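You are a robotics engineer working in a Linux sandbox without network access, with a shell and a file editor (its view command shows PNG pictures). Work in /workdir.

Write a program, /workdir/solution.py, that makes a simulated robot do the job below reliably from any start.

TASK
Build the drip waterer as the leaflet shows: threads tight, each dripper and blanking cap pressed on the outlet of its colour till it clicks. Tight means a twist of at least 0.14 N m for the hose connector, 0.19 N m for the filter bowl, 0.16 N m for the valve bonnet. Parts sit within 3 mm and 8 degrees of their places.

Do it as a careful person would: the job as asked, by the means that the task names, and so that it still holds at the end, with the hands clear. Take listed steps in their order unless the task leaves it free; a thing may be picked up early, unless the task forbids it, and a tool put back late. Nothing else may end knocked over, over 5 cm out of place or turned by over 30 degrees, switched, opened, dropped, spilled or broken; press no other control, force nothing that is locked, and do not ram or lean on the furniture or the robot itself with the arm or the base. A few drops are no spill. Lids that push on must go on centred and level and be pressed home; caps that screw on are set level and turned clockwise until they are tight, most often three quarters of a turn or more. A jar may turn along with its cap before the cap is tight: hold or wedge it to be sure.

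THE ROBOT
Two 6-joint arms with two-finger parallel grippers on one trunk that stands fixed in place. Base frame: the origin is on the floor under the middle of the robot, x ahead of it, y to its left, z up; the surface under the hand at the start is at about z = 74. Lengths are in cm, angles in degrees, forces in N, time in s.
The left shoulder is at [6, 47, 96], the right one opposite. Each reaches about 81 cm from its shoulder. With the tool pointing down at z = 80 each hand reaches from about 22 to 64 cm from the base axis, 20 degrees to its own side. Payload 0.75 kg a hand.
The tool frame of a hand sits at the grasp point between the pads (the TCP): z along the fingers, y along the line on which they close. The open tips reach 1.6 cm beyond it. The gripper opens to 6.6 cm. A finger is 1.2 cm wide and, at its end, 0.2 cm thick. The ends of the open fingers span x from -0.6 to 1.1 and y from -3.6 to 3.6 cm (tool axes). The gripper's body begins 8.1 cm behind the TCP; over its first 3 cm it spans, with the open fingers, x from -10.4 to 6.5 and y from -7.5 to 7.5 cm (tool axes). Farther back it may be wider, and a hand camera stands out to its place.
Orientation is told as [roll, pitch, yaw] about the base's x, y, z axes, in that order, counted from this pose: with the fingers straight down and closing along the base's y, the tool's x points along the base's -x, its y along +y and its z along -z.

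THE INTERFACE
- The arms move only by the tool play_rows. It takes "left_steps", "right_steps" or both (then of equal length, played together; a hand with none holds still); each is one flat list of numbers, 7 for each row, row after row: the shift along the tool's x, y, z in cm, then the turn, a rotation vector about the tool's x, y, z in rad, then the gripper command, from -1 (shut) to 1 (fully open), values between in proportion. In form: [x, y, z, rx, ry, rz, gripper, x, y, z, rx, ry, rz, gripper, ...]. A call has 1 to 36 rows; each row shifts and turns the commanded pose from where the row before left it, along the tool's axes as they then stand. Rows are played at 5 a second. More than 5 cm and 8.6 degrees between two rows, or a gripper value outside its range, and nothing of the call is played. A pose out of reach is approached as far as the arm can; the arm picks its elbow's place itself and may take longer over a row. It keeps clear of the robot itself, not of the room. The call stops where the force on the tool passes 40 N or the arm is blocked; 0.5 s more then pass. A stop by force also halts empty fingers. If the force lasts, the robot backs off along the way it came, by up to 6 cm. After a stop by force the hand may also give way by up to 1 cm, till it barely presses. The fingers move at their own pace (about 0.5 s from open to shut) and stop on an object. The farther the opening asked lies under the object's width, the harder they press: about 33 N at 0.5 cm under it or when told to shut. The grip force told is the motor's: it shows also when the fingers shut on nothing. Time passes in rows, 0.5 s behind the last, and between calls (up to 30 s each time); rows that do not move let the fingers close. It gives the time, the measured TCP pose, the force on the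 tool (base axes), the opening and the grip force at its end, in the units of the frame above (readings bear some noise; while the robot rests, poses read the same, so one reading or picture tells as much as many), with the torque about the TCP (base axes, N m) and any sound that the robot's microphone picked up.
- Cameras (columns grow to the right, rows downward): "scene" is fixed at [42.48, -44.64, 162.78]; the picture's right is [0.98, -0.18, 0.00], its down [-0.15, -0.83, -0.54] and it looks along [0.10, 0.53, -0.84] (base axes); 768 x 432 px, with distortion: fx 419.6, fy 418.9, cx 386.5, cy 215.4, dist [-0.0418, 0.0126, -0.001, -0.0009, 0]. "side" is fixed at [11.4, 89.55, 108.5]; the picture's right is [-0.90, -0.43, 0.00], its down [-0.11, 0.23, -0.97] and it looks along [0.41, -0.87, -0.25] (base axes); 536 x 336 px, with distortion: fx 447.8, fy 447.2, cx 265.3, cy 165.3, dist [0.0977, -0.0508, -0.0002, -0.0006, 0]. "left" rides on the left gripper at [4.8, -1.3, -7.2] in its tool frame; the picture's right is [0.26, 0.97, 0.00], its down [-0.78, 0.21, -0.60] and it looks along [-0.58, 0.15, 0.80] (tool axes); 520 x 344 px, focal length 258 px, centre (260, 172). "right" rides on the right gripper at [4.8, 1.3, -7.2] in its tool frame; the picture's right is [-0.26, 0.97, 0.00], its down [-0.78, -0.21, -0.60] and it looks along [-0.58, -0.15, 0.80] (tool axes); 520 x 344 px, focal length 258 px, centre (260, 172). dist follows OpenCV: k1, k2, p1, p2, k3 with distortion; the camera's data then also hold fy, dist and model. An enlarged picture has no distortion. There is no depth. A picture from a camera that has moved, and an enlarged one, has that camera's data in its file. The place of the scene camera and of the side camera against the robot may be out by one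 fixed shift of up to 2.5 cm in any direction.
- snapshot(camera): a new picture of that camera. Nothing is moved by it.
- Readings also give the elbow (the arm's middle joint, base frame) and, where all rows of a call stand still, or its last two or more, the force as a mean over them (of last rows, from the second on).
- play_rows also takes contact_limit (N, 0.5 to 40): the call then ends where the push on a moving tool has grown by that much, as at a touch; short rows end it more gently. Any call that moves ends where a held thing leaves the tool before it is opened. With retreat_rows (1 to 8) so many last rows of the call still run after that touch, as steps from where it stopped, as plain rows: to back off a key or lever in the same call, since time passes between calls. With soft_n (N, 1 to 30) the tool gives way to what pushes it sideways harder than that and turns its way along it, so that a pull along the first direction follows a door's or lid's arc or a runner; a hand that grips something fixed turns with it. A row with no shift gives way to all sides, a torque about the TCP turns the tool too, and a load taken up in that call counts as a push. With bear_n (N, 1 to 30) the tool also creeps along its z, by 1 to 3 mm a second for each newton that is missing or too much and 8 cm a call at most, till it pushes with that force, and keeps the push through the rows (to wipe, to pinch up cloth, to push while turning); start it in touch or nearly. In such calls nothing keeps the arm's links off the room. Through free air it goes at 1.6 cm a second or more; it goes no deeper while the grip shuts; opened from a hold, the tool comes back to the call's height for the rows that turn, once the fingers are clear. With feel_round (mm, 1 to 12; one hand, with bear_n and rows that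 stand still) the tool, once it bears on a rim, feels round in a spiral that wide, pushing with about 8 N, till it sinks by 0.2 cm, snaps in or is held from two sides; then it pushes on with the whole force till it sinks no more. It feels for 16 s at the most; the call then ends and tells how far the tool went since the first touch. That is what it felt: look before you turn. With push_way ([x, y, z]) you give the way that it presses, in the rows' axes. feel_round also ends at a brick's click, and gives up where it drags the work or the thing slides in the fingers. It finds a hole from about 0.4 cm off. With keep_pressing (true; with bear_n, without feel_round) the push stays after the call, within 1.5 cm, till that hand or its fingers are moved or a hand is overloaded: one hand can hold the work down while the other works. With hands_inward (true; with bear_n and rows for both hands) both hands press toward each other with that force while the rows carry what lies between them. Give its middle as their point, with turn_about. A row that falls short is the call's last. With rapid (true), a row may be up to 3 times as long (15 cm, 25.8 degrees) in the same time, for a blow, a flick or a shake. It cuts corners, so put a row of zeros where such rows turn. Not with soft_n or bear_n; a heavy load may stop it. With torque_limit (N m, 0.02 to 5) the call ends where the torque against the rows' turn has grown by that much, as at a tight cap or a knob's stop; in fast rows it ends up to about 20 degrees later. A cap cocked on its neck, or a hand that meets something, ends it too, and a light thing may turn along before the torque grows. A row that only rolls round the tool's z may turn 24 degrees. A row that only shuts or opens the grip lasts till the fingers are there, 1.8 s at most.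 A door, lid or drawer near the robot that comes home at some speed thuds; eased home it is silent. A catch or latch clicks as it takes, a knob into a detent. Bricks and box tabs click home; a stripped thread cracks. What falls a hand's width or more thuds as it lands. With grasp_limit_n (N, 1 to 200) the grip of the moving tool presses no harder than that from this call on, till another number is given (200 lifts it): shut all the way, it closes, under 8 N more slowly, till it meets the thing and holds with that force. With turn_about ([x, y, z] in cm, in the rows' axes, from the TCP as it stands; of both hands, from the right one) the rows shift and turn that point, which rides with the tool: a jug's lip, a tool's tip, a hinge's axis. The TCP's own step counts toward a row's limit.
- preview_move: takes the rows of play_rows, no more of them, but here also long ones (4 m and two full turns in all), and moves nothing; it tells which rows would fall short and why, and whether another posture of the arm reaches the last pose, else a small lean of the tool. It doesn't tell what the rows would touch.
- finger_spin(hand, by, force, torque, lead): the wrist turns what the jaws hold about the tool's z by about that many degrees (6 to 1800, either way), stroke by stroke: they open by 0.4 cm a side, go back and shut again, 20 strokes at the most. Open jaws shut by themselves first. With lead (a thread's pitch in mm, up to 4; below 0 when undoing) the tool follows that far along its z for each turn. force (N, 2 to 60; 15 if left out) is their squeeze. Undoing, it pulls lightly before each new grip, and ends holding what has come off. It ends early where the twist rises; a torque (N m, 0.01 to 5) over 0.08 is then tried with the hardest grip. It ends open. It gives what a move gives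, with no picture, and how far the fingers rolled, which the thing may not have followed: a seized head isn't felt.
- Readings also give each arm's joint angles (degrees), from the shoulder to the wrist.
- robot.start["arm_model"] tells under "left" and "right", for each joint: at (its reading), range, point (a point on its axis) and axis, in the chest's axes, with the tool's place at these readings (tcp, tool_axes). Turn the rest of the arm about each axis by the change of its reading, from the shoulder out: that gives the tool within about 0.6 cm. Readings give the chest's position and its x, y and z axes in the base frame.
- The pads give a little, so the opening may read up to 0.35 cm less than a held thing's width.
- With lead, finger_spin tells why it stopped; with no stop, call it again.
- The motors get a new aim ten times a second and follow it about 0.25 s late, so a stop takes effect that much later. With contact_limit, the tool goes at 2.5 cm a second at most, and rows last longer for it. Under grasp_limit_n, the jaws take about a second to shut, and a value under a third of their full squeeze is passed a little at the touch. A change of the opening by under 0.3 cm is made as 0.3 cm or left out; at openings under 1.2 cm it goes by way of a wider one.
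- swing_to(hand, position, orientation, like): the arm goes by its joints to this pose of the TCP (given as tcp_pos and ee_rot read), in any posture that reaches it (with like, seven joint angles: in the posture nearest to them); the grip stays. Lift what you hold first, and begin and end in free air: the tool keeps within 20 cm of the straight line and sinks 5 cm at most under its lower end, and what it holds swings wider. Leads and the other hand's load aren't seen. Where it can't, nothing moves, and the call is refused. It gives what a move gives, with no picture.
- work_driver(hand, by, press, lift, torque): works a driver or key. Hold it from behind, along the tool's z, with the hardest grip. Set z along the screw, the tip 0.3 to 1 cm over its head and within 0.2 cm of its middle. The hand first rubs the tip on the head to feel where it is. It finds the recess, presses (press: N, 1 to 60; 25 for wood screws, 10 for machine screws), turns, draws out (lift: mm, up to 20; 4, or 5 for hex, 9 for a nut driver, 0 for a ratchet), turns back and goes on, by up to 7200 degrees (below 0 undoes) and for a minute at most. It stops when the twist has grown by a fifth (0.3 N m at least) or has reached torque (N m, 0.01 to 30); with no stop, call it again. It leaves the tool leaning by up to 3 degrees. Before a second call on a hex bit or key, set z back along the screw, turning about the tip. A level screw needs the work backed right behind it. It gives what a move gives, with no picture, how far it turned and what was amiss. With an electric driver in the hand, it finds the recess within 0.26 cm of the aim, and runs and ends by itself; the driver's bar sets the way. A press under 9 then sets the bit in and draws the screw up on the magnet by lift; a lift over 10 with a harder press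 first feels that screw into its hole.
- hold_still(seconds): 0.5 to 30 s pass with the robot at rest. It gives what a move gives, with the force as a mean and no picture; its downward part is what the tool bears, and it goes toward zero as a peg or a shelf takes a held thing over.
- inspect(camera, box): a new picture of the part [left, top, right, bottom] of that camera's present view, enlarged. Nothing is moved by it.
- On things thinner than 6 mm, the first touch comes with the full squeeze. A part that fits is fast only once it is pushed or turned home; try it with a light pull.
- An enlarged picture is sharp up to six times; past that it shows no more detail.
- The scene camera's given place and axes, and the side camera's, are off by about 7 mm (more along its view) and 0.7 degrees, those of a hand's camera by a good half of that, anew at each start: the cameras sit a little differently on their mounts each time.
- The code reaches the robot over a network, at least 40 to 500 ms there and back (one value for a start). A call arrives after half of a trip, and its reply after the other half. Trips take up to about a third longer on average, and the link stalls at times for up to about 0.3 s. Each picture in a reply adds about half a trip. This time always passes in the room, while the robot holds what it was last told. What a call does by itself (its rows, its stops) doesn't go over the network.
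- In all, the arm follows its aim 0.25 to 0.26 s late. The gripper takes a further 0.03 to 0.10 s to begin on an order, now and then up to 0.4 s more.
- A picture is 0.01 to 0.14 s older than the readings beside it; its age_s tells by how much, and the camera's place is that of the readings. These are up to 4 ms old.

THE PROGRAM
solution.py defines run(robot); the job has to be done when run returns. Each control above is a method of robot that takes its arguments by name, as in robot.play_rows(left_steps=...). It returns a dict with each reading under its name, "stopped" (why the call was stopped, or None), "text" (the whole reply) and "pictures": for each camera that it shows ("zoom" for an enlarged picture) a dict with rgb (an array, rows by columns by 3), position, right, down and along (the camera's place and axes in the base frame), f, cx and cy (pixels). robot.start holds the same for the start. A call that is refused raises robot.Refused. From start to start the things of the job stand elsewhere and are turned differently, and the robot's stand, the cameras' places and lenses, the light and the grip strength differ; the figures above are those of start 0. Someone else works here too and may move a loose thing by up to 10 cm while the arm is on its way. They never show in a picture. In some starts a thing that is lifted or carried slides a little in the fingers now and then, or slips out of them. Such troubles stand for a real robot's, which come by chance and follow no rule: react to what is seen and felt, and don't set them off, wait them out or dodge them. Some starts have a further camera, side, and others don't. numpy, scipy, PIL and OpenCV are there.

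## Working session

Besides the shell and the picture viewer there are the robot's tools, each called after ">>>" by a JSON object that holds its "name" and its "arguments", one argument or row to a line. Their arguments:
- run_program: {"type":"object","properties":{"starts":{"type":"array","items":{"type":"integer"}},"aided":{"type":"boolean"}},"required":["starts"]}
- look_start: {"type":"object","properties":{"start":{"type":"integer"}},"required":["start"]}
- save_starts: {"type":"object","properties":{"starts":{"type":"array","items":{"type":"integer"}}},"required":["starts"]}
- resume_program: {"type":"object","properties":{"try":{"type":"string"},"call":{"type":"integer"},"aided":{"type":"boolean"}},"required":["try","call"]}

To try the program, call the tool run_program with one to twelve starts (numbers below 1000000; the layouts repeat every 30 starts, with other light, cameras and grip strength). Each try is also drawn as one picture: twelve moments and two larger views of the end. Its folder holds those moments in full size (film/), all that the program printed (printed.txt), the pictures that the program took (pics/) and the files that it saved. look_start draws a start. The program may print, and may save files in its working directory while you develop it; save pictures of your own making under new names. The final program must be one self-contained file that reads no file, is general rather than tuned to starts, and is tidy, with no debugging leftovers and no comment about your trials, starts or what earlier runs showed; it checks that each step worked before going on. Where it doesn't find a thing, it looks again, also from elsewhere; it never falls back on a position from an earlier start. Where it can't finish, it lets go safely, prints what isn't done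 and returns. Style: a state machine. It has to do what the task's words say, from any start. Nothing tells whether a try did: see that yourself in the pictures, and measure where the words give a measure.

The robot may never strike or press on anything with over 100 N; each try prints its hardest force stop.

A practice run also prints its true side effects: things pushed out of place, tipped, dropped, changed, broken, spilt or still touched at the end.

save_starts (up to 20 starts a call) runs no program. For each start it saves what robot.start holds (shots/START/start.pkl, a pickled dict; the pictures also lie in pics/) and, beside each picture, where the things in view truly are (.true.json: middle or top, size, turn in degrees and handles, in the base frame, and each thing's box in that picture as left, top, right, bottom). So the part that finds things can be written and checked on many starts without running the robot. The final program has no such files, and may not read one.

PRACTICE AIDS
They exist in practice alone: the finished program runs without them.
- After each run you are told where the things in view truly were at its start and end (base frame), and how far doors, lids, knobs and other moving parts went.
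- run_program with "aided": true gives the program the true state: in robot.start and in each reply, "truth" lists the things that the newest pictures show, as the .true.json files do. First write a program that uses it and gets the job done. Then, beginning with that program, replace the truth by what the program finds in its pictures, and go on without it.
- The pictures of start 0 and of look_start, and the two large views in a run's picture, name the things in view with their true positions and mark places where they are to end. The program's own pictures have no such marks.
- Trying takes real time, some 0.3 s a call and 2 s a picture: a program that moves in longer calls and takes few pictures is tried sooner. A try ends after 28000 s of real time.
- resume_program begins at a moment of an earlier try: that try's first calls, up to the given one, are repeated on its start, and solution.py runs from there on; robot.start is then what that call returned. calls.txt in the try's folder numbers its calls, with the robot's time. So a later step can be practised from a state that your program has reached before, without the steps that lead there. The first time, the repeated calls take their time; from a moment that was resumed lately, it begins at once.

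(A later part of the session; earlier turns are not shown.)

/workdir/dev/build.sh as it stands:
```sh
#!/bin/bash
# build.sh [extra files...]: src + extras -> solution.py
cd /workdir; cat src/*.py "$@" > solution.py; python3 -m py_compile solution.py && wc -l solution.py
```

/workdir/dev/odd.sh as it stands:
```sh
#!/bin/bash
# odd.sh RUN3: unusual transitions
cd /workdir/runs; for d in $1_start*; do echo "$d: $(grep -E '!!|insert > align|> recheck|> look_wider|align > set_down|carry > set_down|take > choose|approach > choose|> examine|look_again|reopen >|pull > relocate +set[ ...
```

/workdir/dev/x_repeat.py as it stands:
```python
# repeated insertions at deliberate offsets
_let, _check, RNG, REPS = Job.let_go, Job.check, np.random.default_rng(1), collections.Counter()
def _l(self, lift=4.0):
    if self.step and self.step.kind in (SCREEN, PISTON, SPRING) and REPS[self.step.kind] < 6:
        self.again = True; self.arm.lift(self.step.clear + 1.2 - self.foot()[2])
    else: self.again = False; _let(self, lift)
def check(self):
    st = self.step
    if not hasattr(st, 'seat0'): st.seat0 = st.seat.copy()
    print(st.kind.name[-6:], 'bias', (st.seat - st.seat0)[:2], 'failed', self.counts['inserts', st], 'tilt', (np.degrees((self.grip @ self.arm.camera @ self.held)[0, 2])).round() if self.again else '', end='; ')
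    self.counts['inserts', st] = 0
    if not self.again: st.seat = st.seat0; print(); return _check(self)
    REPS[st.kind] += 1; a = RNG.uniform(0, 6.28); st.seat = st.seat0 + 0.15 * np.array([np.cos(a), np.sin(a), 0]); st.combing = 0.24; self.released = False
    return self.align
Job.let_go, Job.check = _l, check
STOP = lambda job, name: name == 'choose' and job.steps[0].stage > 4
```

```bash
cd /workdir; sed -n 290,330p src/h_job.py; sed -i '1a Job.shaken = False; Job.done = []' dev/x_repeat.py; python3 dev/resume.py 037_start179 2; dev/build.sh dev/harness.py tmp/resume.py dev/trace.py dev/x_repeat.py
```

```text
        for step, part in itertools.product(self.steps, self.room.loose):
            if step.stage == self.steps[0].stage and part.kind is step.kind and part.upright:
                cost, grip, place = plan_transfer(self.arm_for(part.kind), self.room, part,
                                                  apply(self.room.manifold, step.seat), step.clear - step.rest + 3)
                options.append((cost, step, part, grip, place))
        if not options:
            fallen = [part for part in self.room.loose if part.kind in due]
            self.part = fallen[0]
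            return self.approach if any(self.plan_freeing(part) for part in fallen) else self.look_again
        cost, self.step, self.part, self.grip, self.place = min(
            options, key=lambda option: option[0] + 0.8 * option[1].seat[0] - 10 * min(option[2].score, 1.5))
        if cost == np.inf or (cost > 9 and not self.part.moved):
            if not self.plan_freeing(self.part) and cost == np.inf:
                return self.look_again
        return self.approach

    def look_again(self):
        """Where there is no way to take a part, looks at its corner anew and makes do with less room."""
        tries = self.count(("cramped", self.part.kind), 4, "there is no way to take the " + self.part.kind.name)
        self.room.margin = 0.1 - 0.15 * tries
        self.room.forget([part for part in self.room.loose if norm(part.middle - self.part.middle) < 10])
        return self.relocate

    def pull(self):
        """Pulls the manifold nearer by one of its ports; a long way in stages, as it may swivel."""
        self.count("pulls", 9, "the manifold can't be pulled into reach")
        arm, pose, opening, shift, sweep = self.pull_plan
        self.use(arm).opening = opening
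        self.part, self.shaken = None, True
        hover = shifted(pose, 3.3 * UP)
        arm.travel(hover)
        arm.settle(hover, across=0.12)
        before = self.room.manifold
        if not self.see_manifold(arm.photograph()) or norm((self.room.manifold - before)[:3, 3]) > 0.4:
            return self.relocate
        arm.sink_to(pose[2, 3])
        arm.set_fingers(0, FULL_SQUEEZE)
        start = arm.pose[:3, 3]
        with contextlib.suppress(Dropped, Obstructed):
            arm.drag(shift / np.ceil(norm(shift) / LONGEST_PULL))
        gone = int(np.clip(round((arm.pose[:3, 3] - start) @ unit(shift)), 0, len(sweep) - 1))
choose  call 103
2466 solution.py
```

>>> {"name": "resume_program", "arguments": {
  "try": "037_start179",
  "call": 103,
  "aided": true
}}

```text
start 179: the program ran to its end; ended at 1231 s after 736 calls; force stops 0; side effects: none; picture: runs/040_start179/film.png
truly, at the start (base frame, cm): drip manifold middle [50.1, 13.5, 77.5], turned -94.0 degrees; filter screen middle [45.6, 44.2, 76.6], turned -103.0 degrees; valve piston middle [61.8, 38.0, 75.7], turned -109.0 degrees; valve spring middle [70.3, 38.3, 75.0], turned -83.0 degrees; filter bowl middle [42.3, 51.9, 77.1], turned -101.0 degrees; valve bonnet middle [72.9, 44.6, 76.5], turned -101.0 degrees; hose connector middle [56.1, 36.2, 76.1], turned -103.0 degrees; blue dripper middle [64.6, -18.4, 75.5], turned -128.0 degrees; yellow dripper middle [43.2, -10.6, 75.5], turned -115.0 degrees; green dripper middle [52.9, -29.8, 75.5], turned -77.0 degrees; red dripper middle [48.7, -22.6, 75.5], turned -78.0 degrees; blanking cap middle [59.8, -17.8, 74.9], turned -93.0 degrees; blanking cap middle [70.0, -19.0, 74.9], turned -128.0 degrees
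truly, at the end (base frame, cm): drip manifold middle [44.5, 10.7, 77.5], turned -92.0 degrees; filter screen middle [44.7, 18.7, 82.4], turned -139.0 degrees; valve piston middle [44.5, 12.0, 81.5], turned -129.0 degrees; valve spring middle [44.5, 12.0, 83.2], turned -112.0 degrees; filter bowl middle [44.7, 18.7, 82.9], turned -112.0 degrees; valve bonnet middle [72.9, 44.6, 76.5], turned -101.0 degrees; hose connector middle [56.1, 36.2, 76.1], turned -103.0 degrees; blue dripper middle [64.6, -18.4, 75.5], turned -128.0 degrees; green dripper middle [52.9, -29.8, 75.5], turned -77.0 degrees; red dripper middle [48.7, -22.6, 75.5], turned -78.0 degrees; blanking cap middle [59.8, -17.8, 74.9], turned -93.0 degrees; blanking cap middle [70.0, -19.0, 74.9], turned -128.0 degrees
screen bias [0. 0.] failed 0 tilt 0.0; screen bias [-0.15 -0.01] failed 1 tilt 5.0; screen bias [ 0.14 -0.05] failed 1 tilt 7.0; screen bias [0.09 0.12] failed 0 tilt 7.0; screen bias [ 0.14 -0.05] failed 1 tilt 10.0; screen bias [-0.06  0.14] failed 0 tilt 8.0; screen bias [-0.13  0.07] failed 0 tilt ; 
r bowl bias [0. 0.] failed 0 tilt ; 
piston bias [0. 0.] failed 0 tilt -0.0; piston bias [ 0.07 -0.13] failed 0 tilt 0.0; piston bias [-0.13  0.08] failed 0 tilt 1.0; piston bias [-0.14 -0.05] failed 0 tilt 1.0; piston bias [0.15 0.03] failed 0 tilt 1.0; piston bias [ 0.   -0.15] failed 1 tilt 1.0; piston bias [-0.15 -0.04] failed 1 tilt ; 
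spring bias [0. 0.] failed 0 tilt 0.0; spring bias [-0.07  0.13] failed 0 tilt 1.0; spring bias [ 0.04 -0.15] failed 0 tilt 1.0; spring bias [-0.05  0.14] failed 0 tilt 1.0; spring bias [-0.14  0.04] failed 0 tilt -0.0; spring bias [0.1  0.11] failed 0 tilt 0.0; spring bias [-0.12  0.09] failed 0 tilt ; 
left: 8 {'states': 108, 'surveys': 1, 'pulls': 1}
```

```bash
cd /workdir; dev/build.sh dev/harness.py dev/trace.py; df -h /workdir | tail -1; du -sh runs
```

```text
2448 solution.py
/dev/vda        252G  7.8G   74G  10% /
5.3G	runs
```

>>> {"name": "run_program", "arguments": {
  "starts": [240,241,243,245,247,249,252,255,258,261,265,269],
  "aided": true
}}

```text
start 240: the program ran to its end; ended at 1770 s after 1095 calls; force stops 0; side effects: none; picture: runs/041_start240/film.png
truly, at the start (base frame, cm): drip manifold middle [60.4, 11.3, 77.5], turned -96.0 degrees; filter screen middle [62.0, 33.5, 76.6], turned -111.0 degrees; valve piston middle [45.7, 31.0, 75.7], turned -78.0 degrees; valve spring middle [50.6, 36.2, 75.0], turned -69.0 degrees; filter bowl middle [41.0, 45.9, 77.1], turned -83.0 degrees; valve bonnet middle [52.0, 49.7, 76.5], turned -107.0 degrees; hose connector middle [44.6, 23.3, 76.1], turned -101.0 degrees; blue dripper middle [63.7, -18.1, 75.5], turned -71.0 degrees; yellow dripper middle [51.2, -18.2, 75.5], turned -73.0 degrees; green dripper middle [55.8, -21.7, 75.5], turned -75.0 degrees; red dripper middle [42.8, -10.5, 75.5], turned -81.0 degrees; blanking cap middle [57.9, -16.1, 74.9], turned -102.0 degrees; blanking cap middle [61.0, -30.0, 74.9], turned -56.0 degrees
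truly, at the end (base frame, cm): drip manifold middle [45.1, 9.2, 77.5], turned -84.0 degrees; filter screen middle [44.3, 17.1, 82.4], turned -141.0 degrees; valve piston middle [45.0, 10.3, 81.5], turned -106.0 degrees; valve spring middle [44.9, 10.3, 83.2], turned -99.0 degrees; filter bowl middle [44.3, 17.1, 82.9], turned -105.0 degrees; valve bonnet middle [45.0, 10.4, 82.4], turned -148.0 degrees; hose connector middle [43.6, 23.9, 82.0], turned -120.0 degrees; blue dripper middle [48.2, 4.5, 81.4], turned -37.0 degrees; yellow dripper middle [49.1, -4.7, 81.4], turned -61.0 degrees; green dripper middle [43.5, -0.6, 81.4], turned -22.0 degrees; red dripper middle [43.9, -5.2, 81.4], turned -79.0 degrees; blanking cap middle [43.0, 3.9, 80.7], turned -78.0 degrees; blanking cap middle [48.6, -0.1, 80.7], turned -38.0 degrees
left: 0 {'states': 132, 'surveys': 1, 'moves': 2, 'pulls': 2}

start 241: the program ran to its end; ended at 1421 s after 935 calls; force stops 0; side effects: none; picture: runs/041_start241/film.png
truly, at the start (base frame, cm): drip manifold middle [53.2, 12.4, 77.5], turned -106.0 degrees; filter screen middle [60.9, 34.6, 76.6], turned -76.0 degrees; valve piston middle [70.0, 36.2, 75.7], turned -57.0 degrees; valve spring middle [55.8, 43.5, 75.0], turned -94.0 degrees; filter bowl middle [39.8, 48.7, 77.1], turned -71.0 degrees; valve bonnet middle [72.2, 49.7, 76.5], turned -107.0 degrees; hose connector middle [37.9, 29.4, 76.1], turned -77.0 degrees; blue dripper middle [62.4, -9.5, 75.5], turned -127.0 degrees; yellow dripper middle [53.9, -9.7, 75.5], turned -115.0 degrees; green dripper middle [64.0, -28.8, 75.5], turned -102.0 degrees; red dripper middle [48.3, -14.6, 75.5], turned -57.0 degrees; blanking cap middle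 [52.6, -15.8, 74.9], turned -101.0 degrees; blanking cap middle [50.9, -22.4, 74.9], turned -69.0 degrees
truly, at the end (base frame, cm): drip manifold middle [45.2, 10.5, 77.5], turned -100.0 degrees; filter screen middle [46.5, 18.4, 82.4], turned -107.0 degrees; valve piston middle [45.4, 11.7, 81.5], turned -67.0 degrees; valve spring middle [45.3, 11.7, 83.2], turned -131.0 degrees; filter bowl middle [46.6, 18.4, 82.9], turned -98.0 degrees; valve bonnet middle [45.4, 11.7, 82.4], turned 179.0 degrees; hose connector middle [47.8, 25.1, 82.0], turned -93.0 degrees; blue dripper middle [46.9, 5.2, 81.4], turned -114.0 degrees; yellow dripper middle [45.2, -3.9, 81.4], turned -102.0 degrees; green dripper middle [40.9, 1.6, 81.4], turned -46.0 degrees; red dripper middle [40.1, -3.0, 81.4], turned -23.0 degrees; blanking cap middle [41.7, 6.1, 80.7], turned -64.0 degrees; blanking cap middle [46.0, 0.6, 80.7], turned -48.0 degrees
left: 0 {'states': 115, 'surveys': 1, 'pulls': 1}

start 243: the program ran to its end; ended at 1512 s after 970 calls; force stops 0; side effects: none; picture: runs/041_start243/film.png
truly, at the start (base frame, cm): drip manifold middle [56.7, 12.3, 77.5], turned -96.0 degrees; filter screen middle [40.2, 42.4, 76.6], turned -118.0 degrees; valve piston middle [68.0, 37.2, 75.7], turned -112.0 degrees; valve spring middle [48.9, 44.8, 75.0], turned -68.0 degrees; filter bowl middle [44.8, 51.8, 77.1], turned -88.0 degrees; valve bonnet middle [67.0, 54.0, 76.5], turned -77.0 degrees; hose connector middle [40.5, 31.0, 76.1], turned -114.0 degrees; blue dripper middle [54.8, -9.5, 75.5], turned -103.0 degrees; yellow dripper middle [58.9, -19.8, 75.5], turned -92.0 degrees; green dripper middle [45.6, -24.3, 75.5], turned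 -78.0 degrees; red dripper middle [41.9, -10.0, 75.5], turned -88.0 degrees; blanking cap middle [51.9, -18.2, 74.9], turned -70.0 degrees; blanking cap middle [62.7, -29.8, 74.9], turned -106.0 degrees
truly, at the end (base frame, cm): drip manifold middle [43.8, 10.0, 77.5], turned -85.0 degrees; filter screen middle [43.1, 17.9, 82.4], turned -145.0 degrees; valve piston middle [43.7, 11.1, 81.5], turned -76.0 degrees; valve spring middle [43.7, 11.2, 83.2], turned -108.0 degrees; filter bowl middle [43.1, 17.9, 82.9], turned -124.0 degrees; valve bonnet middle [43.7, 11.2, 82.4], turned -132.0 degrees; hose connector middle [42.5, 24.7, 82.0], turned -109.0 degrees; blue dripper middle [46.8, 5.2, 81.4], turned -88.0 degrees; yellow dripper middle [47.7, -3.9, 81.4], turned -45.0 degrees; green dripper middle [42.1, 0.2, 81.4], turned -60.0 degrees; red dripper middle [42.5, -4.4, 81.4], turned -84.0 degrees; blanking cap middle [41.7, 4.8, 80.7], turned -47.0 degrees; blanking cap middle [47.2, 0.6, 80.7], turned -42.0 degrees
left: 0 {'states': 132, 'surveys': 2, 'moves': 1, 'pulls': 2}

start 245: the program ran to its end; ended at 1618 s after 1101 calls; force stops 0; side effects: none; picture: runs/041_start245/film.png
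truly, at the start (base frame, cm): drip manifold middle [55.1, 17.4, 77.5], turned -101.0 degrees; filter screen middle [48.9, 54.0, 76.6], turned -68.0 degrees; valve piston middle [55.4, 45.4, 75.7], turned -60.0 degrees; valve spring middle [55.8, 39.5, 75.0], turned -98.0 degrees; filter bowl middle [52.1, 63.6, 77.1], turned -115.0 degrees; valve bonnet middle [60.9, 60.9, 76.5], turned -122.0 degrees; hose connector middle [45.2, 46.5, 76.1], turned -122.0 degrees; blue dripper middle [64.7, -4.8, 75.5], turned -109.0 degrees; yellow dripper middle [38.6, 0.7, 75.5], turned -102.0 degrees; green dripper middle [62.4, -23.6, 75.5], turned -63.0 degrees; red dripper middle [36.7, -6.0, 75.5], turned -91.0 degrees; blanking cap middle [49.8, -3.7, 74.9], turned -76.0 degrees; blanking cap middle [55.6, -20.7, 74.9], turned -110.0 degrees; drip waterer leaflet middle [77.3, 27.5, 87.3], turned -91.0 degrees
truly, at the end (base frame, cm): drip manifold middle [46.3, 8.5, 77.5], turned -92.0 degrees; filter screen middle [46.6, 16.6, 82.4], turned -113.0 degrees; valve piston middle [46.4, 9.7, 81.5], turned -119.0 degrees; valve spring middle [46.3, 9.7, 83.2], turned -130.0 degrees; filter bowl middle [46.6, 16.5, 82.9], turned -178.0 degrees; valve bonnet middle [46.4, 9.7, 82.4], turned 97.0 degrees; hose connector middle [46.9, 23.3, 82.0], turned 180.0 degrees; blue dripper middle [48.8, 3.4, 81.4], turned -80.0 degrees; yellow dripper middle [48.4, -5.8, 81.4], turned -111.0 degrees; green dripper middle [43.4, -1.0, 81.4], turned -14.0 degrees; red dripper middle [43.2, -5.6, 81.4], turned -54.0 degrees; blanking cap middle [48.6, -1.2, 80.7], turned -76.0 degrees; blanking cap middle [43.6, 3.6, 80.7], turned -82.0 degrees
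left: 0 {'states': 138, 'surveys': 2, 'moves': 3, 'pulls': 2}

start 247: the program ran to its end; ended at 1547 s after 1037 calls; force stops 0; side effects: none; picture: runs/041_start247/film.png
truly, at the start (base frame, cm): drip manifold middle [59.4, 11.0, 77.5], turned -85.0 degrees; filter screen middle [47.9, 38.2, 76.6], turned -81.0 degrees; valve piston middle [69.2, 33.4, 75.7], turned -81.0 degrees; valve spring middle [62.6, 41.4, 75.0], turned -111.0 degrees; filter bowl middle [38.8, 49.5, 77.1], turned -53.0 degrees; valve bonnet middle [46.2, 53.9, 76.5], turned -65.0 degrees; hose connector middle [57.8, 32.7, 76.1], turned -87.0 degrees; blue dripper middle [71.7, -16.4, 75.5], turned -59.0 degrees; yellow dripper middle [41.4, -8.7, 75.5], turned -74.0 degrees; green dripper middle [61.8, -26.9, 75.5], turned -92.0 degrees; red dripper middle [62.3, -20.0, 75.5], turned -111.0 degrees; blanking cap middle [49.5, -14.1, 74.9], turned -74.0 degrees; blanking cap middle [52.7, -23.4, 74.9], turned -122.0 degrees
truly, at the end (base frame, cm): drip manifold middle [44.8, 6.5, 77.5], turned -74.0 degrees; filter screen middle [42.6, 14.1, 82.4], turned -100.0 degrees; valve piston middle [44.5, 7.6, 81.5], turned -73.0 degrees; valve spring middle [44.6, 7.5, 83.2], turned -152.0 degrees; filter bowl middle [42.6, 14.1, 82.9], turned -91.0 degrees; valve bonnet middle [44.5, 7.6, 82.4], turned -112.0 degrees; hose connector middle [40.7, 20.7, 82.0], turned -115.0 degrees; blue dripper middle [48.7, 2.4, 81.4], turned 16.0 degrees; yellow dripper middle [51.3, -6.5, 81.4], turned -78.0 degrees; green dripper middle [45.0, -3.5, 81.4], turned -44.0 degrees; red dripper middle [46.3, -7.9, 81.4], turned -71.0 degrees; blanking cap middle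 [50.0, -2.0, 80.7], turned -105.0 degrees; blanking cap middle [43.7, 0.9, 80.7], turned -102.0 degrees
left: 0 {'states': 138, 'surveys': 2, 'moves': 2, 'pulls': 2}

start 249: the program ran to its end; ended at 1533 s after 947 calls; force stops 0; side effects: none; picture: runs/041_start249/film.png
truly, at the start (base frame, cm): drip manifold middle [51.3, 7.6, 77.5], turned -111.0 degrees; filter screen middle [48.9, 31.0, 76.6], turned -80.0 degrees; valve piston middle [58.5, 29.2, 75.7], turned -64.0 degrees; valve spring middle [54.8, 34.6, 75.0], turned -84.0 degrees; filter bowl middle [53.1, 50.0, 77.1], turned -111.0 degrees; valve bonnet middle [66.2, 42.4, 76.5], turned -99.0 degrees; hose connector middle [63.5, 31.5, 76.1], turned -83.0 degrees; blue dripper middle [62.1, -23.6, 75.5], turned -94.0 degrees; yellow dripper middle [40.0, -14.9, 75.5], turned -67.0 degrees; green dripper middle [52.2, -17.4, 75.5], turned -126.0 degrees; red dripper middle [42.1, -20.8, 75.5], turned -99.0 degrees; blanking cap middle [59.7, -19.5, 74.9], turned -84.0 degrees; blanking cap middle [57.6, -35.7, 74.9], turned -106.0 degrees; drip waterer leaflet middle [80.2, 9.6, 87.3], turned -81.0 degrees
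truly, at the end (base frame, cm): drip manifold middle [46.6, 9.0, 77.5], turned -103.0 degrees; filter screen middle [48.4, 16.8, 82.4], turned -91.0 degrees; valve piston middle [46.9, 10.2, 81.5], turned -84.0 degrees; valve spring middle [46.9, 10.2, 83.2], turned -109.0 degrees; filter bowl middle [48.4, 16.8, 82.9], turned -139.0 degrees; valve bonnet middle [46.9, 10.2, 82.4], turned -116.0 degrees; hose connector middle [49.9, 23.5, 82.0], turned -108.0 degrees; blue dripper middle [48.1, 3.6, 81.4], turned -29.0 degrees; yellow dripper middle [46.0, -5.4, 81.4], turned -63.0 degrees; green dripper middle [42.0, 0.3, 81.4], turned -109.0 degrees; red dripper middle [41.0, -4.2, 81.4], turned -90.0 degrees; blanking cap middle [47.0, -0.9, 80.7], turned -35.0 degrees; blanking cap middle [43.0, 4.7, 80.7], turned -70.0 degrees
left: 0 {'states': 120, 'surveys': 1, 'pulls': 1, 'lost': 1}

start 252: the program ran to its end; ended at 1427 s after 906 calls; force stops 0; side effects: none; picture: runs/041_start252/film.png
truly, at the start (base frame, cm): drip manifold middle [52.3, 8.5, 77.5], turned -80.0 degrees; filter screen middle [44.2, 40.4, 76.6], turned -91.0 degrees; valve piston middle [60.8, 38.7, 75.7], turned -105.0 degrees; valve spring middle [54.7, 41.7, 75.0], turned -122.0 degrees; filter bowl middle [47.0, 50.1, 77.1], turned -51.0 degrees; valve bonnet middle [64.5, 49.2, 76.5], turned -120.0 degrees; hose connector middle [56.8, 33.1, 76.1], turned -75.0 degrees; blue dripper middle [58.5, -21.9, 75.5], turned -90.0 degrees; yellow dripper middle [37.5, -11.5, 75.5], turned -110.0 degrees; green dripper middle [44.1, -22.2, 75.5], turned -122.0 degrees; red dripper middle [53.6, -21.0, 75.5], turned -105.0 degrees; blanking cap middle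 [58.5, -13.0, 74.9], turned -111.0 degrees; blanking cap middle [68.7, -28.6, 74.9], turned -91.0 degrees
truly, at the end (base frame, cm): drip manifold middle [44.6, 7.7, 77.5], turned -72.0 degrees; filter screen middle [42.1, 15.2, 82.4], turned -122.0 degrees; valve piston middle [44.2, 8.9, 81.5], turned -61.0 degrees; valve spring middle [44.1, 8.9, 83.2], turned -158.0 degrees; filter bowl middle [42.2, 15.3, 82.9], turned -105.0 degrees; valve bonnet middle [44.2, 8.8, 82.4], turned -173.0 degrees; hose connector middle [40.1, 21.8, 82.0], turned -114.0 degrees; blue dripper middle [48.6, 3.7, 81.4], turned -26.0 degrees; yellow dripper middle [51.4, -5.0, 81.4], turned -117.0 degrees; green dripper middle [45.1, -2.2, 81.4], turned -107.0 degrees; red dripper middle [46.5, -6.6, 81.4], turned -78.0 degrees; blanking cap middle [43.7, 2.1, 80.7], turned -80.0 degrees; blanking cap middle [50.0, -0.6, 80.7], turned -69.0 degrees
left: 0 {'states': 115, 'surveys': 1, 'pulls': 1}

start 255: the program ran to its end; ended at 1727 s after 1007 calls; force stops 0; side effects: none; picture: runs/041_start255/film.png
truly, at the start (base frame, cm): drip manifold middle [51.7, 8.0, 77.5], turned -70.0 degrees; filter screen middle [53.2, 32.0, 76.6], turned -104.0 degrees; valve piston middle [59.1, 37.7, 75.7], turned -93.0 degrees; valve spring middle [63.2, 41.0, 75.0], turned -66.0 degrees; filter bowl middle [41.8, 49.7, 77.1], turned -125.0 degrees; valve bonnet middle [66.4, 47.7, 76.5], turned -73.0 degrees; hose connector middle [49.3, 37.4, 76.1], turned -115.0 degrees; blue dripper middle [61.9, -16.9, 75.5], turned -81.0 degrees; yellow dripper middle [52.0, -18.5, 75.5], turned -93.0 degrees; green dripper middle [52.6, -29.7, 75.5], turned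 -101.0 degrees; red dripper middle [57.6, -27.3, 75.5], turned -94.0 degrees; blanking cap middle [56.6, -15.1, 74.9], turned -88.0 degrees; blanking cap middle [48.0, -22.5, 74.9], turned -74.0 degrees
truly, at the end (base frame, cm): drip manifold middle [44.0, 6.2, 77.5], turned -66.0 degrees; filter screen middle [40.8, 13.5, 82.4], turned -130.0 degrees; valve piston middle [43.5, 7.2, 81.5], turned -138.0 degrees; valve spring middle [43.6, 7.2, 83.2], turned -115.0 degrees; filter bowl middle [40.8, 13.5, 82.9], turned 176.0 degrees; valve bonnet middle [43.5, 7.3, 82.4], turned -116.0 degrees; hose connector middle [38.0, 19.7, 82.0], turned -151.0 degrees; blue dripper middle [48.5, 2.7, 81.4], turned -47.0 degrees; yellow dripper middle [52.2, -5.7, 81.4], turned -82.0 degrees; green dripper middle [45.6, -3.6, 81.4], turned -74.0 degrees; red dripper middle [47.5, -7.8, 81.4], turned -140.0 degrees; blanking cap middle [50.4, -1.5, 80.7], turned -73.0 degrees; blanking cap middle [43.7, 0.5, 80.7], turned -51.0 degrees
left: 0 {'states': 127, 'surveys': 2, 'pulls': 1}

start 258: the program ran to its end; ended at 1784 s after 1151 calls; force stops 0; side effects: none; picture: runs/041_start258/film.png
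truly, at the start (base frame, cm): drip manifold middle [60.8, 17.0, 77.5], turned -66.0 degrees; filter screen middle [56.8, 57.4, 76.6], turned -88.0 degrees; valve piston middle [57.8, 38.8, 75.7], turned -62.0 degrees; valve spring middle [49.3, 44.3, 75.0], turned -58.0 degrees; filter bowl middle [38.5, 61.6, 77.1], turned -54.0 degrees; valve bonnet middle [67.7, 57.4, 76.5], turned -95.0 degrees; hose connector middle [54.9, 44.1, 76.1], turned -98.0 degrees; blue dripper middle [63.5, -10.0, 75.5], turned -63.0 degrees; yellow dripper middle [38.1, 4.8, 75.5], turned -82.0 degrees; green dripper middle [40.7, -9.4, 75.5], turned -122.0 degrees; red dripper middle [51.3, -14.5, 75.5], turned -98.0 degrees; blanking cap middle [56.1, -5.4, 74.9], turned -70.0 degrees; blanking cap middle [55.1, -22.7, 74.9], turned -65.0 degrees
truly, at the end (base frame, cm): drip manifold middle [45.8, 5.3, 77.5], turned -54.0 degrees; filter screen middle [41.1, 11.8, 82.4], turned -146.0 degrees; valve piston middle [45.2, 6.3, 81.5], turned -32.0 degrees; valve spring middle [45.1, 6.3, 83.2], turned -120.0 degrees; filter bowl middle [41.1, 11.8, 82.9], turned -135.0 degrees; valve bonnet middle [45.1, 6.3, 82.4], turned -135.0 degrees; hose connector middle [37.2, 17.3, 82.0], turned -139.0 degrees; blue dripper middle [50.8, 2.8, 81.4], turned -64.0 degrees; yellow dripper middle [56.2, -4.7, 81.4], turned -100.0 degrees; green dripper middle [49.3, -4.0, 81.4], turned -125.0 degrees; red dripper middle [52.0, -7.7, 81.4], turned -92.0 degrees; blanking cap middle [53.5, -1.0, 80.7], turned -63.0 degrees; blanking cap middle [46.6, -0.3, 80.7], turned -40.0 degrees
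left: 0 {'states': 148, 'surveys': 1, 'moves': 3, 'pulls': 4}

start 261: the program ran to its end; ended at 1843 s after 1102 calls; force stops 0; side effects: none; picture: runs/041_start261/film.png
truly, at the start (base frame, cm): drip manifold middle [58.1, 10.0, 77.5], turned -96.0 degrees; filter screen middle [57.0, 41.5, 76.6], turned -105.0 degrees; valve piston middle [67.6, 34.1, 75.7], turned -108.0 degrees; valve spring middle [59.5, 30.8, 75.0], turned -109.0 degrees; filter bowl middle [54.4, 49.4, 77.1], turned -71.0 degrees; valve bonnet middle [76.9, 52.4, 76.5], turned -111.0 degrees; hose connector middle [44.2, 32.3, 76.1], turned -77.0 degrees; blue dripper middle [49.6, -18.3, 75.5], turned -83.0 degrees; yellow dripper middle [57.2, -16.1, 75.5], turned -96.0 degrees; green dripper middle [48.3, -24.9, 75.5], turned -111.0 degrees; red dripper middle [64.4, -23.4, 75.5], turned -101.0 degrees; blanking cap middle [61.6, -17.3, 74.9], turned -116.0 degrees; blanking cap middle [57.7, -23.0, 74.9], turned -65.0 degrees
truly, at the end (base frame, cm): drip manifold middle [46.1, 8.7, 77.5], turned -86.0 degrees; filter screen middle [45.5, 16.7, 82.4], turned -139.0 degrees; valve piston middle [46.0, 9.9, 81.5], turned -109.0 degrees; valve spring middle [46.0, 9.9, 83.2], turned -64.0 degrees; filter bowl middle [45.5, 16.7, 82.9], turned -114.0 degrees; valve bonnet middle [46.0, 9.9, 82.4], turned -138.0 degrees; hose connector middle [45.0, 23.5, 82.0], turned -123.0 degrees; blue dripper middle [49.1, 3.9, 81.4], turned -84.0 degrees; yellow dripper middle [49.7, -5.3, 81.4], turned -63.0 degrees; green dripper middle [44.2, -1.1, 81.4], turned -86.0 degrees; red dripper middle [44.6, -5.6, 81.4], turned -59.0 degrees; blanking cap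 middle [49.4, -0.7, 80.7], turned -68.0 degrees; blanking cap middle [43.9, 3.5, 80.7], turned -40.0 degrees
left: 0 {'states': 132, 'surveys': 1, 'pulls': 2, 'lost': 1}

start 265: the program ran to its end; ended at 1526 s after 983 calls; force stops 0; side effects: none; picture: runs/041_start265/film.png
truly, at the start (base frame, cm): drip manifold middle [49.9, 13.1, 77.5], turned -106.0 degrees; filter screen middle [47.3, 39.6, 76.6], turned -94.0 degrees; valve piston middle [63.0, 38.2, 75.7], turned -118.0 degrees; valve spring middle [55.0, 40.2, 75.0], turned -88.0 degrees; filter bowl middle [39.1, 41.6, 77.1], turned -111.0 degrees; valve bonnet middle [52.1, 49.0, 76.5], turned -117.0 degrees; hose connector middle [55.2, 35.4, 76.1], turned -74.0 degrees; blue dripper middle [45.1, -12.9, 75.5], turned -85.0 degrees; yellow dripper middle [39.5, -15.7, 75.5], turned -89.0 degrees; green dripper middle [47.6, -29.9, 75.5], turned -80.0 degrees; red dripper middle [53.7, -25.9, 75.5], turned -102.0 degrees; blanking cap middle [59.2, -14.2, 74.9], turned -97.0 degrees; blanking cap middle [66.9, -21.6, 74.9], turned -88.0 degrees
truly, at the end (base frame, cm): drip manifold middle [44.9, 11.2, 77.5], turned -102.0 degrees; filter screen middle [46.5, 19.0, 82.4], turned -110.0 degrees; valve piston middle [45.2, 12.3, 81.5], turned -139.0 degrees; valve spring middle [45.2, 12.3, 83.2], turned -39.0 degrees; filter bowl middle [46.5, 19.0, 82.9], turned -129.0 degrees; valve bonnet middle [45.1, 12.4, 82.4], turned -175.0 degrees; hose connector middle [47.9, 25.7, 82.0], turned -136.0 degrees; blue dripper middle [46.5, 5.8, 81.4], turned -79.0 degrees; yellow dripper middle [44.6, -3.2, 81.4], turned -82.0 degrees; green dripper middle [40.4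, 2.3, 81.4], turned -47.0 degrees; red dripper middle [39.5, -2.2, 81.4], turned -73.0 degrees; blanking cap middle [41.4, 6.8, 80.7], turned -69.0 degrees; blanking cap middle [45.5, 1.3, 80.7], turned -50.0 degrees
left: 0 {'states': 123, 'surveys': 1, 'pulls': 1}

start 269: the program ran to its end; ended at 1515 s after 922 calls; force stops 0; side effects: none; picture: runs/041_start269/film.png
truly, at the start (base frame, cm): drip manifold middle [50.1, 13.5, 77.5], turned -94.0 degrees; filter screen middle [45.6, 44.2, 76.6], turned -103.0 degrees; valve piston middle [61.8, 38.0, 75.7], turned -109.0 degrees; valve spring middle [70.3, 38.3, 75.0], turned -83.0 degrees; filter bowl middle [42.3, 51.9, 77.1], turned -101.0 degrees; valve bonnet middle [72.9, 44.6, 76.5], turned -101.0 degrees; hose connector middle [56.1, 36.2, 76.1], turned -103.0 degrees; blue dripper middle [64.6, -18.4, 75.5], turned -128.0 degrees; yellow dripper middle [43.2, -10.6, 75.5], turned -115.0 degrees; green dripper middle [52.9, -29.8, 75.5], turned -77.0 degrees; red dripper middle [48.7, -22.6, 75.5], turned -78.0 degrees; blanking cap middle [59.8, -17.8, 74.9], turned -93.0 degrees; blanking cap middle [70.0, -19.0, 74.9], turned -128.0 degrees
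truly, at the end (base frame, cm): drip manifold middle [43.8, 10.9, 77.5], turned -90.0 degrees; filter screen middle [43.8, 18.8, 82.4], turned -142.0 degrees; valve piston middle [43.8, 12.0, 81.5], turned -110.0 degrees; valve spring middle [43.8, 12.0, 83.2], turned -113.0 degrees; filter bowl middle [43.7, 18.9, 82.9], turned -155.0 degrees; valve bonnet middle [43.8, 12.1, 82.4], turned -174.0 degrees; hose connector middle [43.7, 25.7, 82.0], turned -159.0 degrees; blue dripper middle [46.4, 5.9, 81.4], turned -96.0 degrees; yellow dripper middle [46.5, -3.3, 81.4], turned -133.0 degrees; green dripper middle [41.2, 1.2, 81.4], turned -47.0 degrees; red dripper middle [41.3, -3.4, 81.4], turned -55.0 degrees; blanking cap middle [41.2, 5.8, 80.7], turned -64.0 degrees; blanking cap middle [46.4, 1.3, 80.7], turned -67.0 degrees
left: 0 {'states': 116, 'surveys': 1, 'pulls': 1}
```

```bash
cd /workdir; ls runs | tail -3; dev/odd.sh 041; python3 tmp/q7.py 041 | tail -8
```

```text
041_start261
041_start265
041_start269
041_start240: 180:reopen>choose 208:reopen>choose 245:insert>align 395:insert>align 
041_start241: 115:reopen>choose 
041_start243: 140:reopen>choose 167:reopen>choose 198:insert>align 298:approach>choose 302:choose>examine 
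041_start245: 196:reopen>choose 223:reopen>choose 735:approach>choose 739:choose>examine 
041_start247: 137:reopen>choose 167:reopen>choose 175:approach>choose 194:choose>examine 257:insert>align 568:insert>align 
041_start249: 130:reopen>choose 441:align>look_wider 464:insert>align 577:check>recheck 
041_start252: 118:reopen>choose 
041_start255: 106:reopen>choose 110:approach>choose 114:approach>choose 342:insert>align 470:approach>choose 489:choose>examine 
041_start258: 210:reopen>choose 240:reopen>choose 269:reopen>choose 308:insert>align 449:insert>align 642:reopen>choose 1111:insert>align 
041_start261: 119:reopen>choose 149:reopen>choose 307:insert>align 422:align>look_wider 899:check>recheck 939:insert>align 
041_start265: 104:reopen>choose 145:insert>align 160:insert>align 485:insert>align 946:insert>align 
041_start269: 106:reopen>choose 577:check>recheck 
 [ -0.07  -0.07  -0.09  -0.08   0.14   0.08   1.     0.9    2.    41.   258.  ]
 [  0.22   0.03   0.05   0.02   0.25  -0.19   0.     0.54   3.    41.   265.  ]]
ok offsets [0.   0.1  0.1  0.1  0.14 0.14 0.22]
valve piston 12 first try 9 true off mean [-0.02 -0.03] sd [0.03 0.06] est sd [0.04 0.06] err sd [0.04 0.06]
[[  0.     0.     0.02  -0.1   -0.31  -0.15   1.     0.76   2.    41.   240.  ]
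 [  0.    -0.14  -0.    -0.09   0.03   0.06   0.     0.57   2.    41.   258.  ]
 [ -0.    -0.14  -0.04  -0.09   0.2   -0.1    0.    20.15   2.    41.   261.  ]]
ok offsets [0.  0.  0.  0.  0.  0.1 0.1 0.1]
```

```bash
cd /workdir/runs; for x in "243 290 305" "245 728 745" "247 168 200" "255 106 125" "255 465 492" "249 432 470" "261 412 440"; do set -- $x; echo "== $1"; awk -v a=$2 -v b=$3 '$2>=a && $2<=b' 041_start$1/trace.txt | cut -c1-260; done
```

```text
== 243
 466 298 approach > choose  / s0.00
 466 298 choose > survey 
 472 302 survey > choose  +piston@60,38:1.74 /
 472 302 choose > examine 
== 245
1079 735 approach > choose  / s0.00
1079 735 choose > survey 
1084 739 survey > choose  +yellow@42,-26:1.74 /
1084 739 choose > examine 
== 247
 249 175 approach > choose  / s0.02
 249 175 choose > survey 
 278 194 survey > choose  / / / / / +screen@50,29:1.71 /
 278 194 choose > examine 
== 255
 176 106 relocate > choose M [44.77  5.28] -66.0 lack -0.2 m204/228 m147/165 m193/215
 176 106 choose > reopen 
 176 106 reopen > choose 
 176 106 choose > approach filter screen -> seat tilt 0 az 0 at [53.44 31.64]
 182 110 approach > choose  +cap@51,34:1.29 /
 182 110 choose > approach filter screen -> seat tilt 0 az -20 at [53.42 31.81]
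 188 114 approach > choose  -cap@51,34:1.29 /
 188 114 choose > approach filter screen -> seat tilt 0 az 0 at [53.45 31.82]
 201 122 approach > take  / s0.73
== 255
 817 470 approach > choose  / s0.00
 817 470 choose > survey 
 846 489 survey > choose  / / / / / +connector@51,28:1.74 /
 846 489 choose > examine 
== 249
 710 436 take > carry w 3.15 held-plan [0.28 0.   0.16] set2:0.08
 717 439 carry > align 
 717 441 align > look_wider foot [ 0.35 -0.18  2.02] inhand [ 0.33 -0.14  0.13] [0.3 0.1] F [1. 0. 2.] s0.80 m0/0 m0/0
 724 447 look_wider > align  s0.80 m0/0 m0/0 s0.83 m20/21
 735 454 align > insert foot [ 0.01 -0.04  1.28] inhand [ 0.32 -0.14  0.13] [0.3 0.1] F [ 2. -0.  3.] s0.82 m20/21 set3:0.01 s0.79 s0.48 s0.42 s0.80 s0.79 s0.79 s0.50 s0.44 m0/0 m0/0
 745 464 insert > align foot [0.14 0.16 1.91] inhand [ 0.29 -0.14  0.13] [ 1.5 -0. ] F [-1.  0. -4.] s0.80 m0/0 m0/0
 754 470 align > insert foot [-0.08 -0.17  1.31] inhand [ 0.29 -0.14  0.13] [1.6 0.1] F [ 1. -1.  2.] s0.79 s0.41 s0.40 s0.80 s0.79 s0.79 s0.57 s0.45 m0/0 m0/0 set2:0.08 s0.83 m0/0 m0/0
== 261
 669 417 take > carry w 3.52 held-plan [0.05 0.   0.1 ] set4:0.04
 677 420 carry > align 
 678 422 align > look_wider foot [ 0.11 -0.01  5.55] inhand [0.18 0.05 0.16] [-0.5  0.4] F [ 1. -2.  4.] s0.86 m0/0 m0/0
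```

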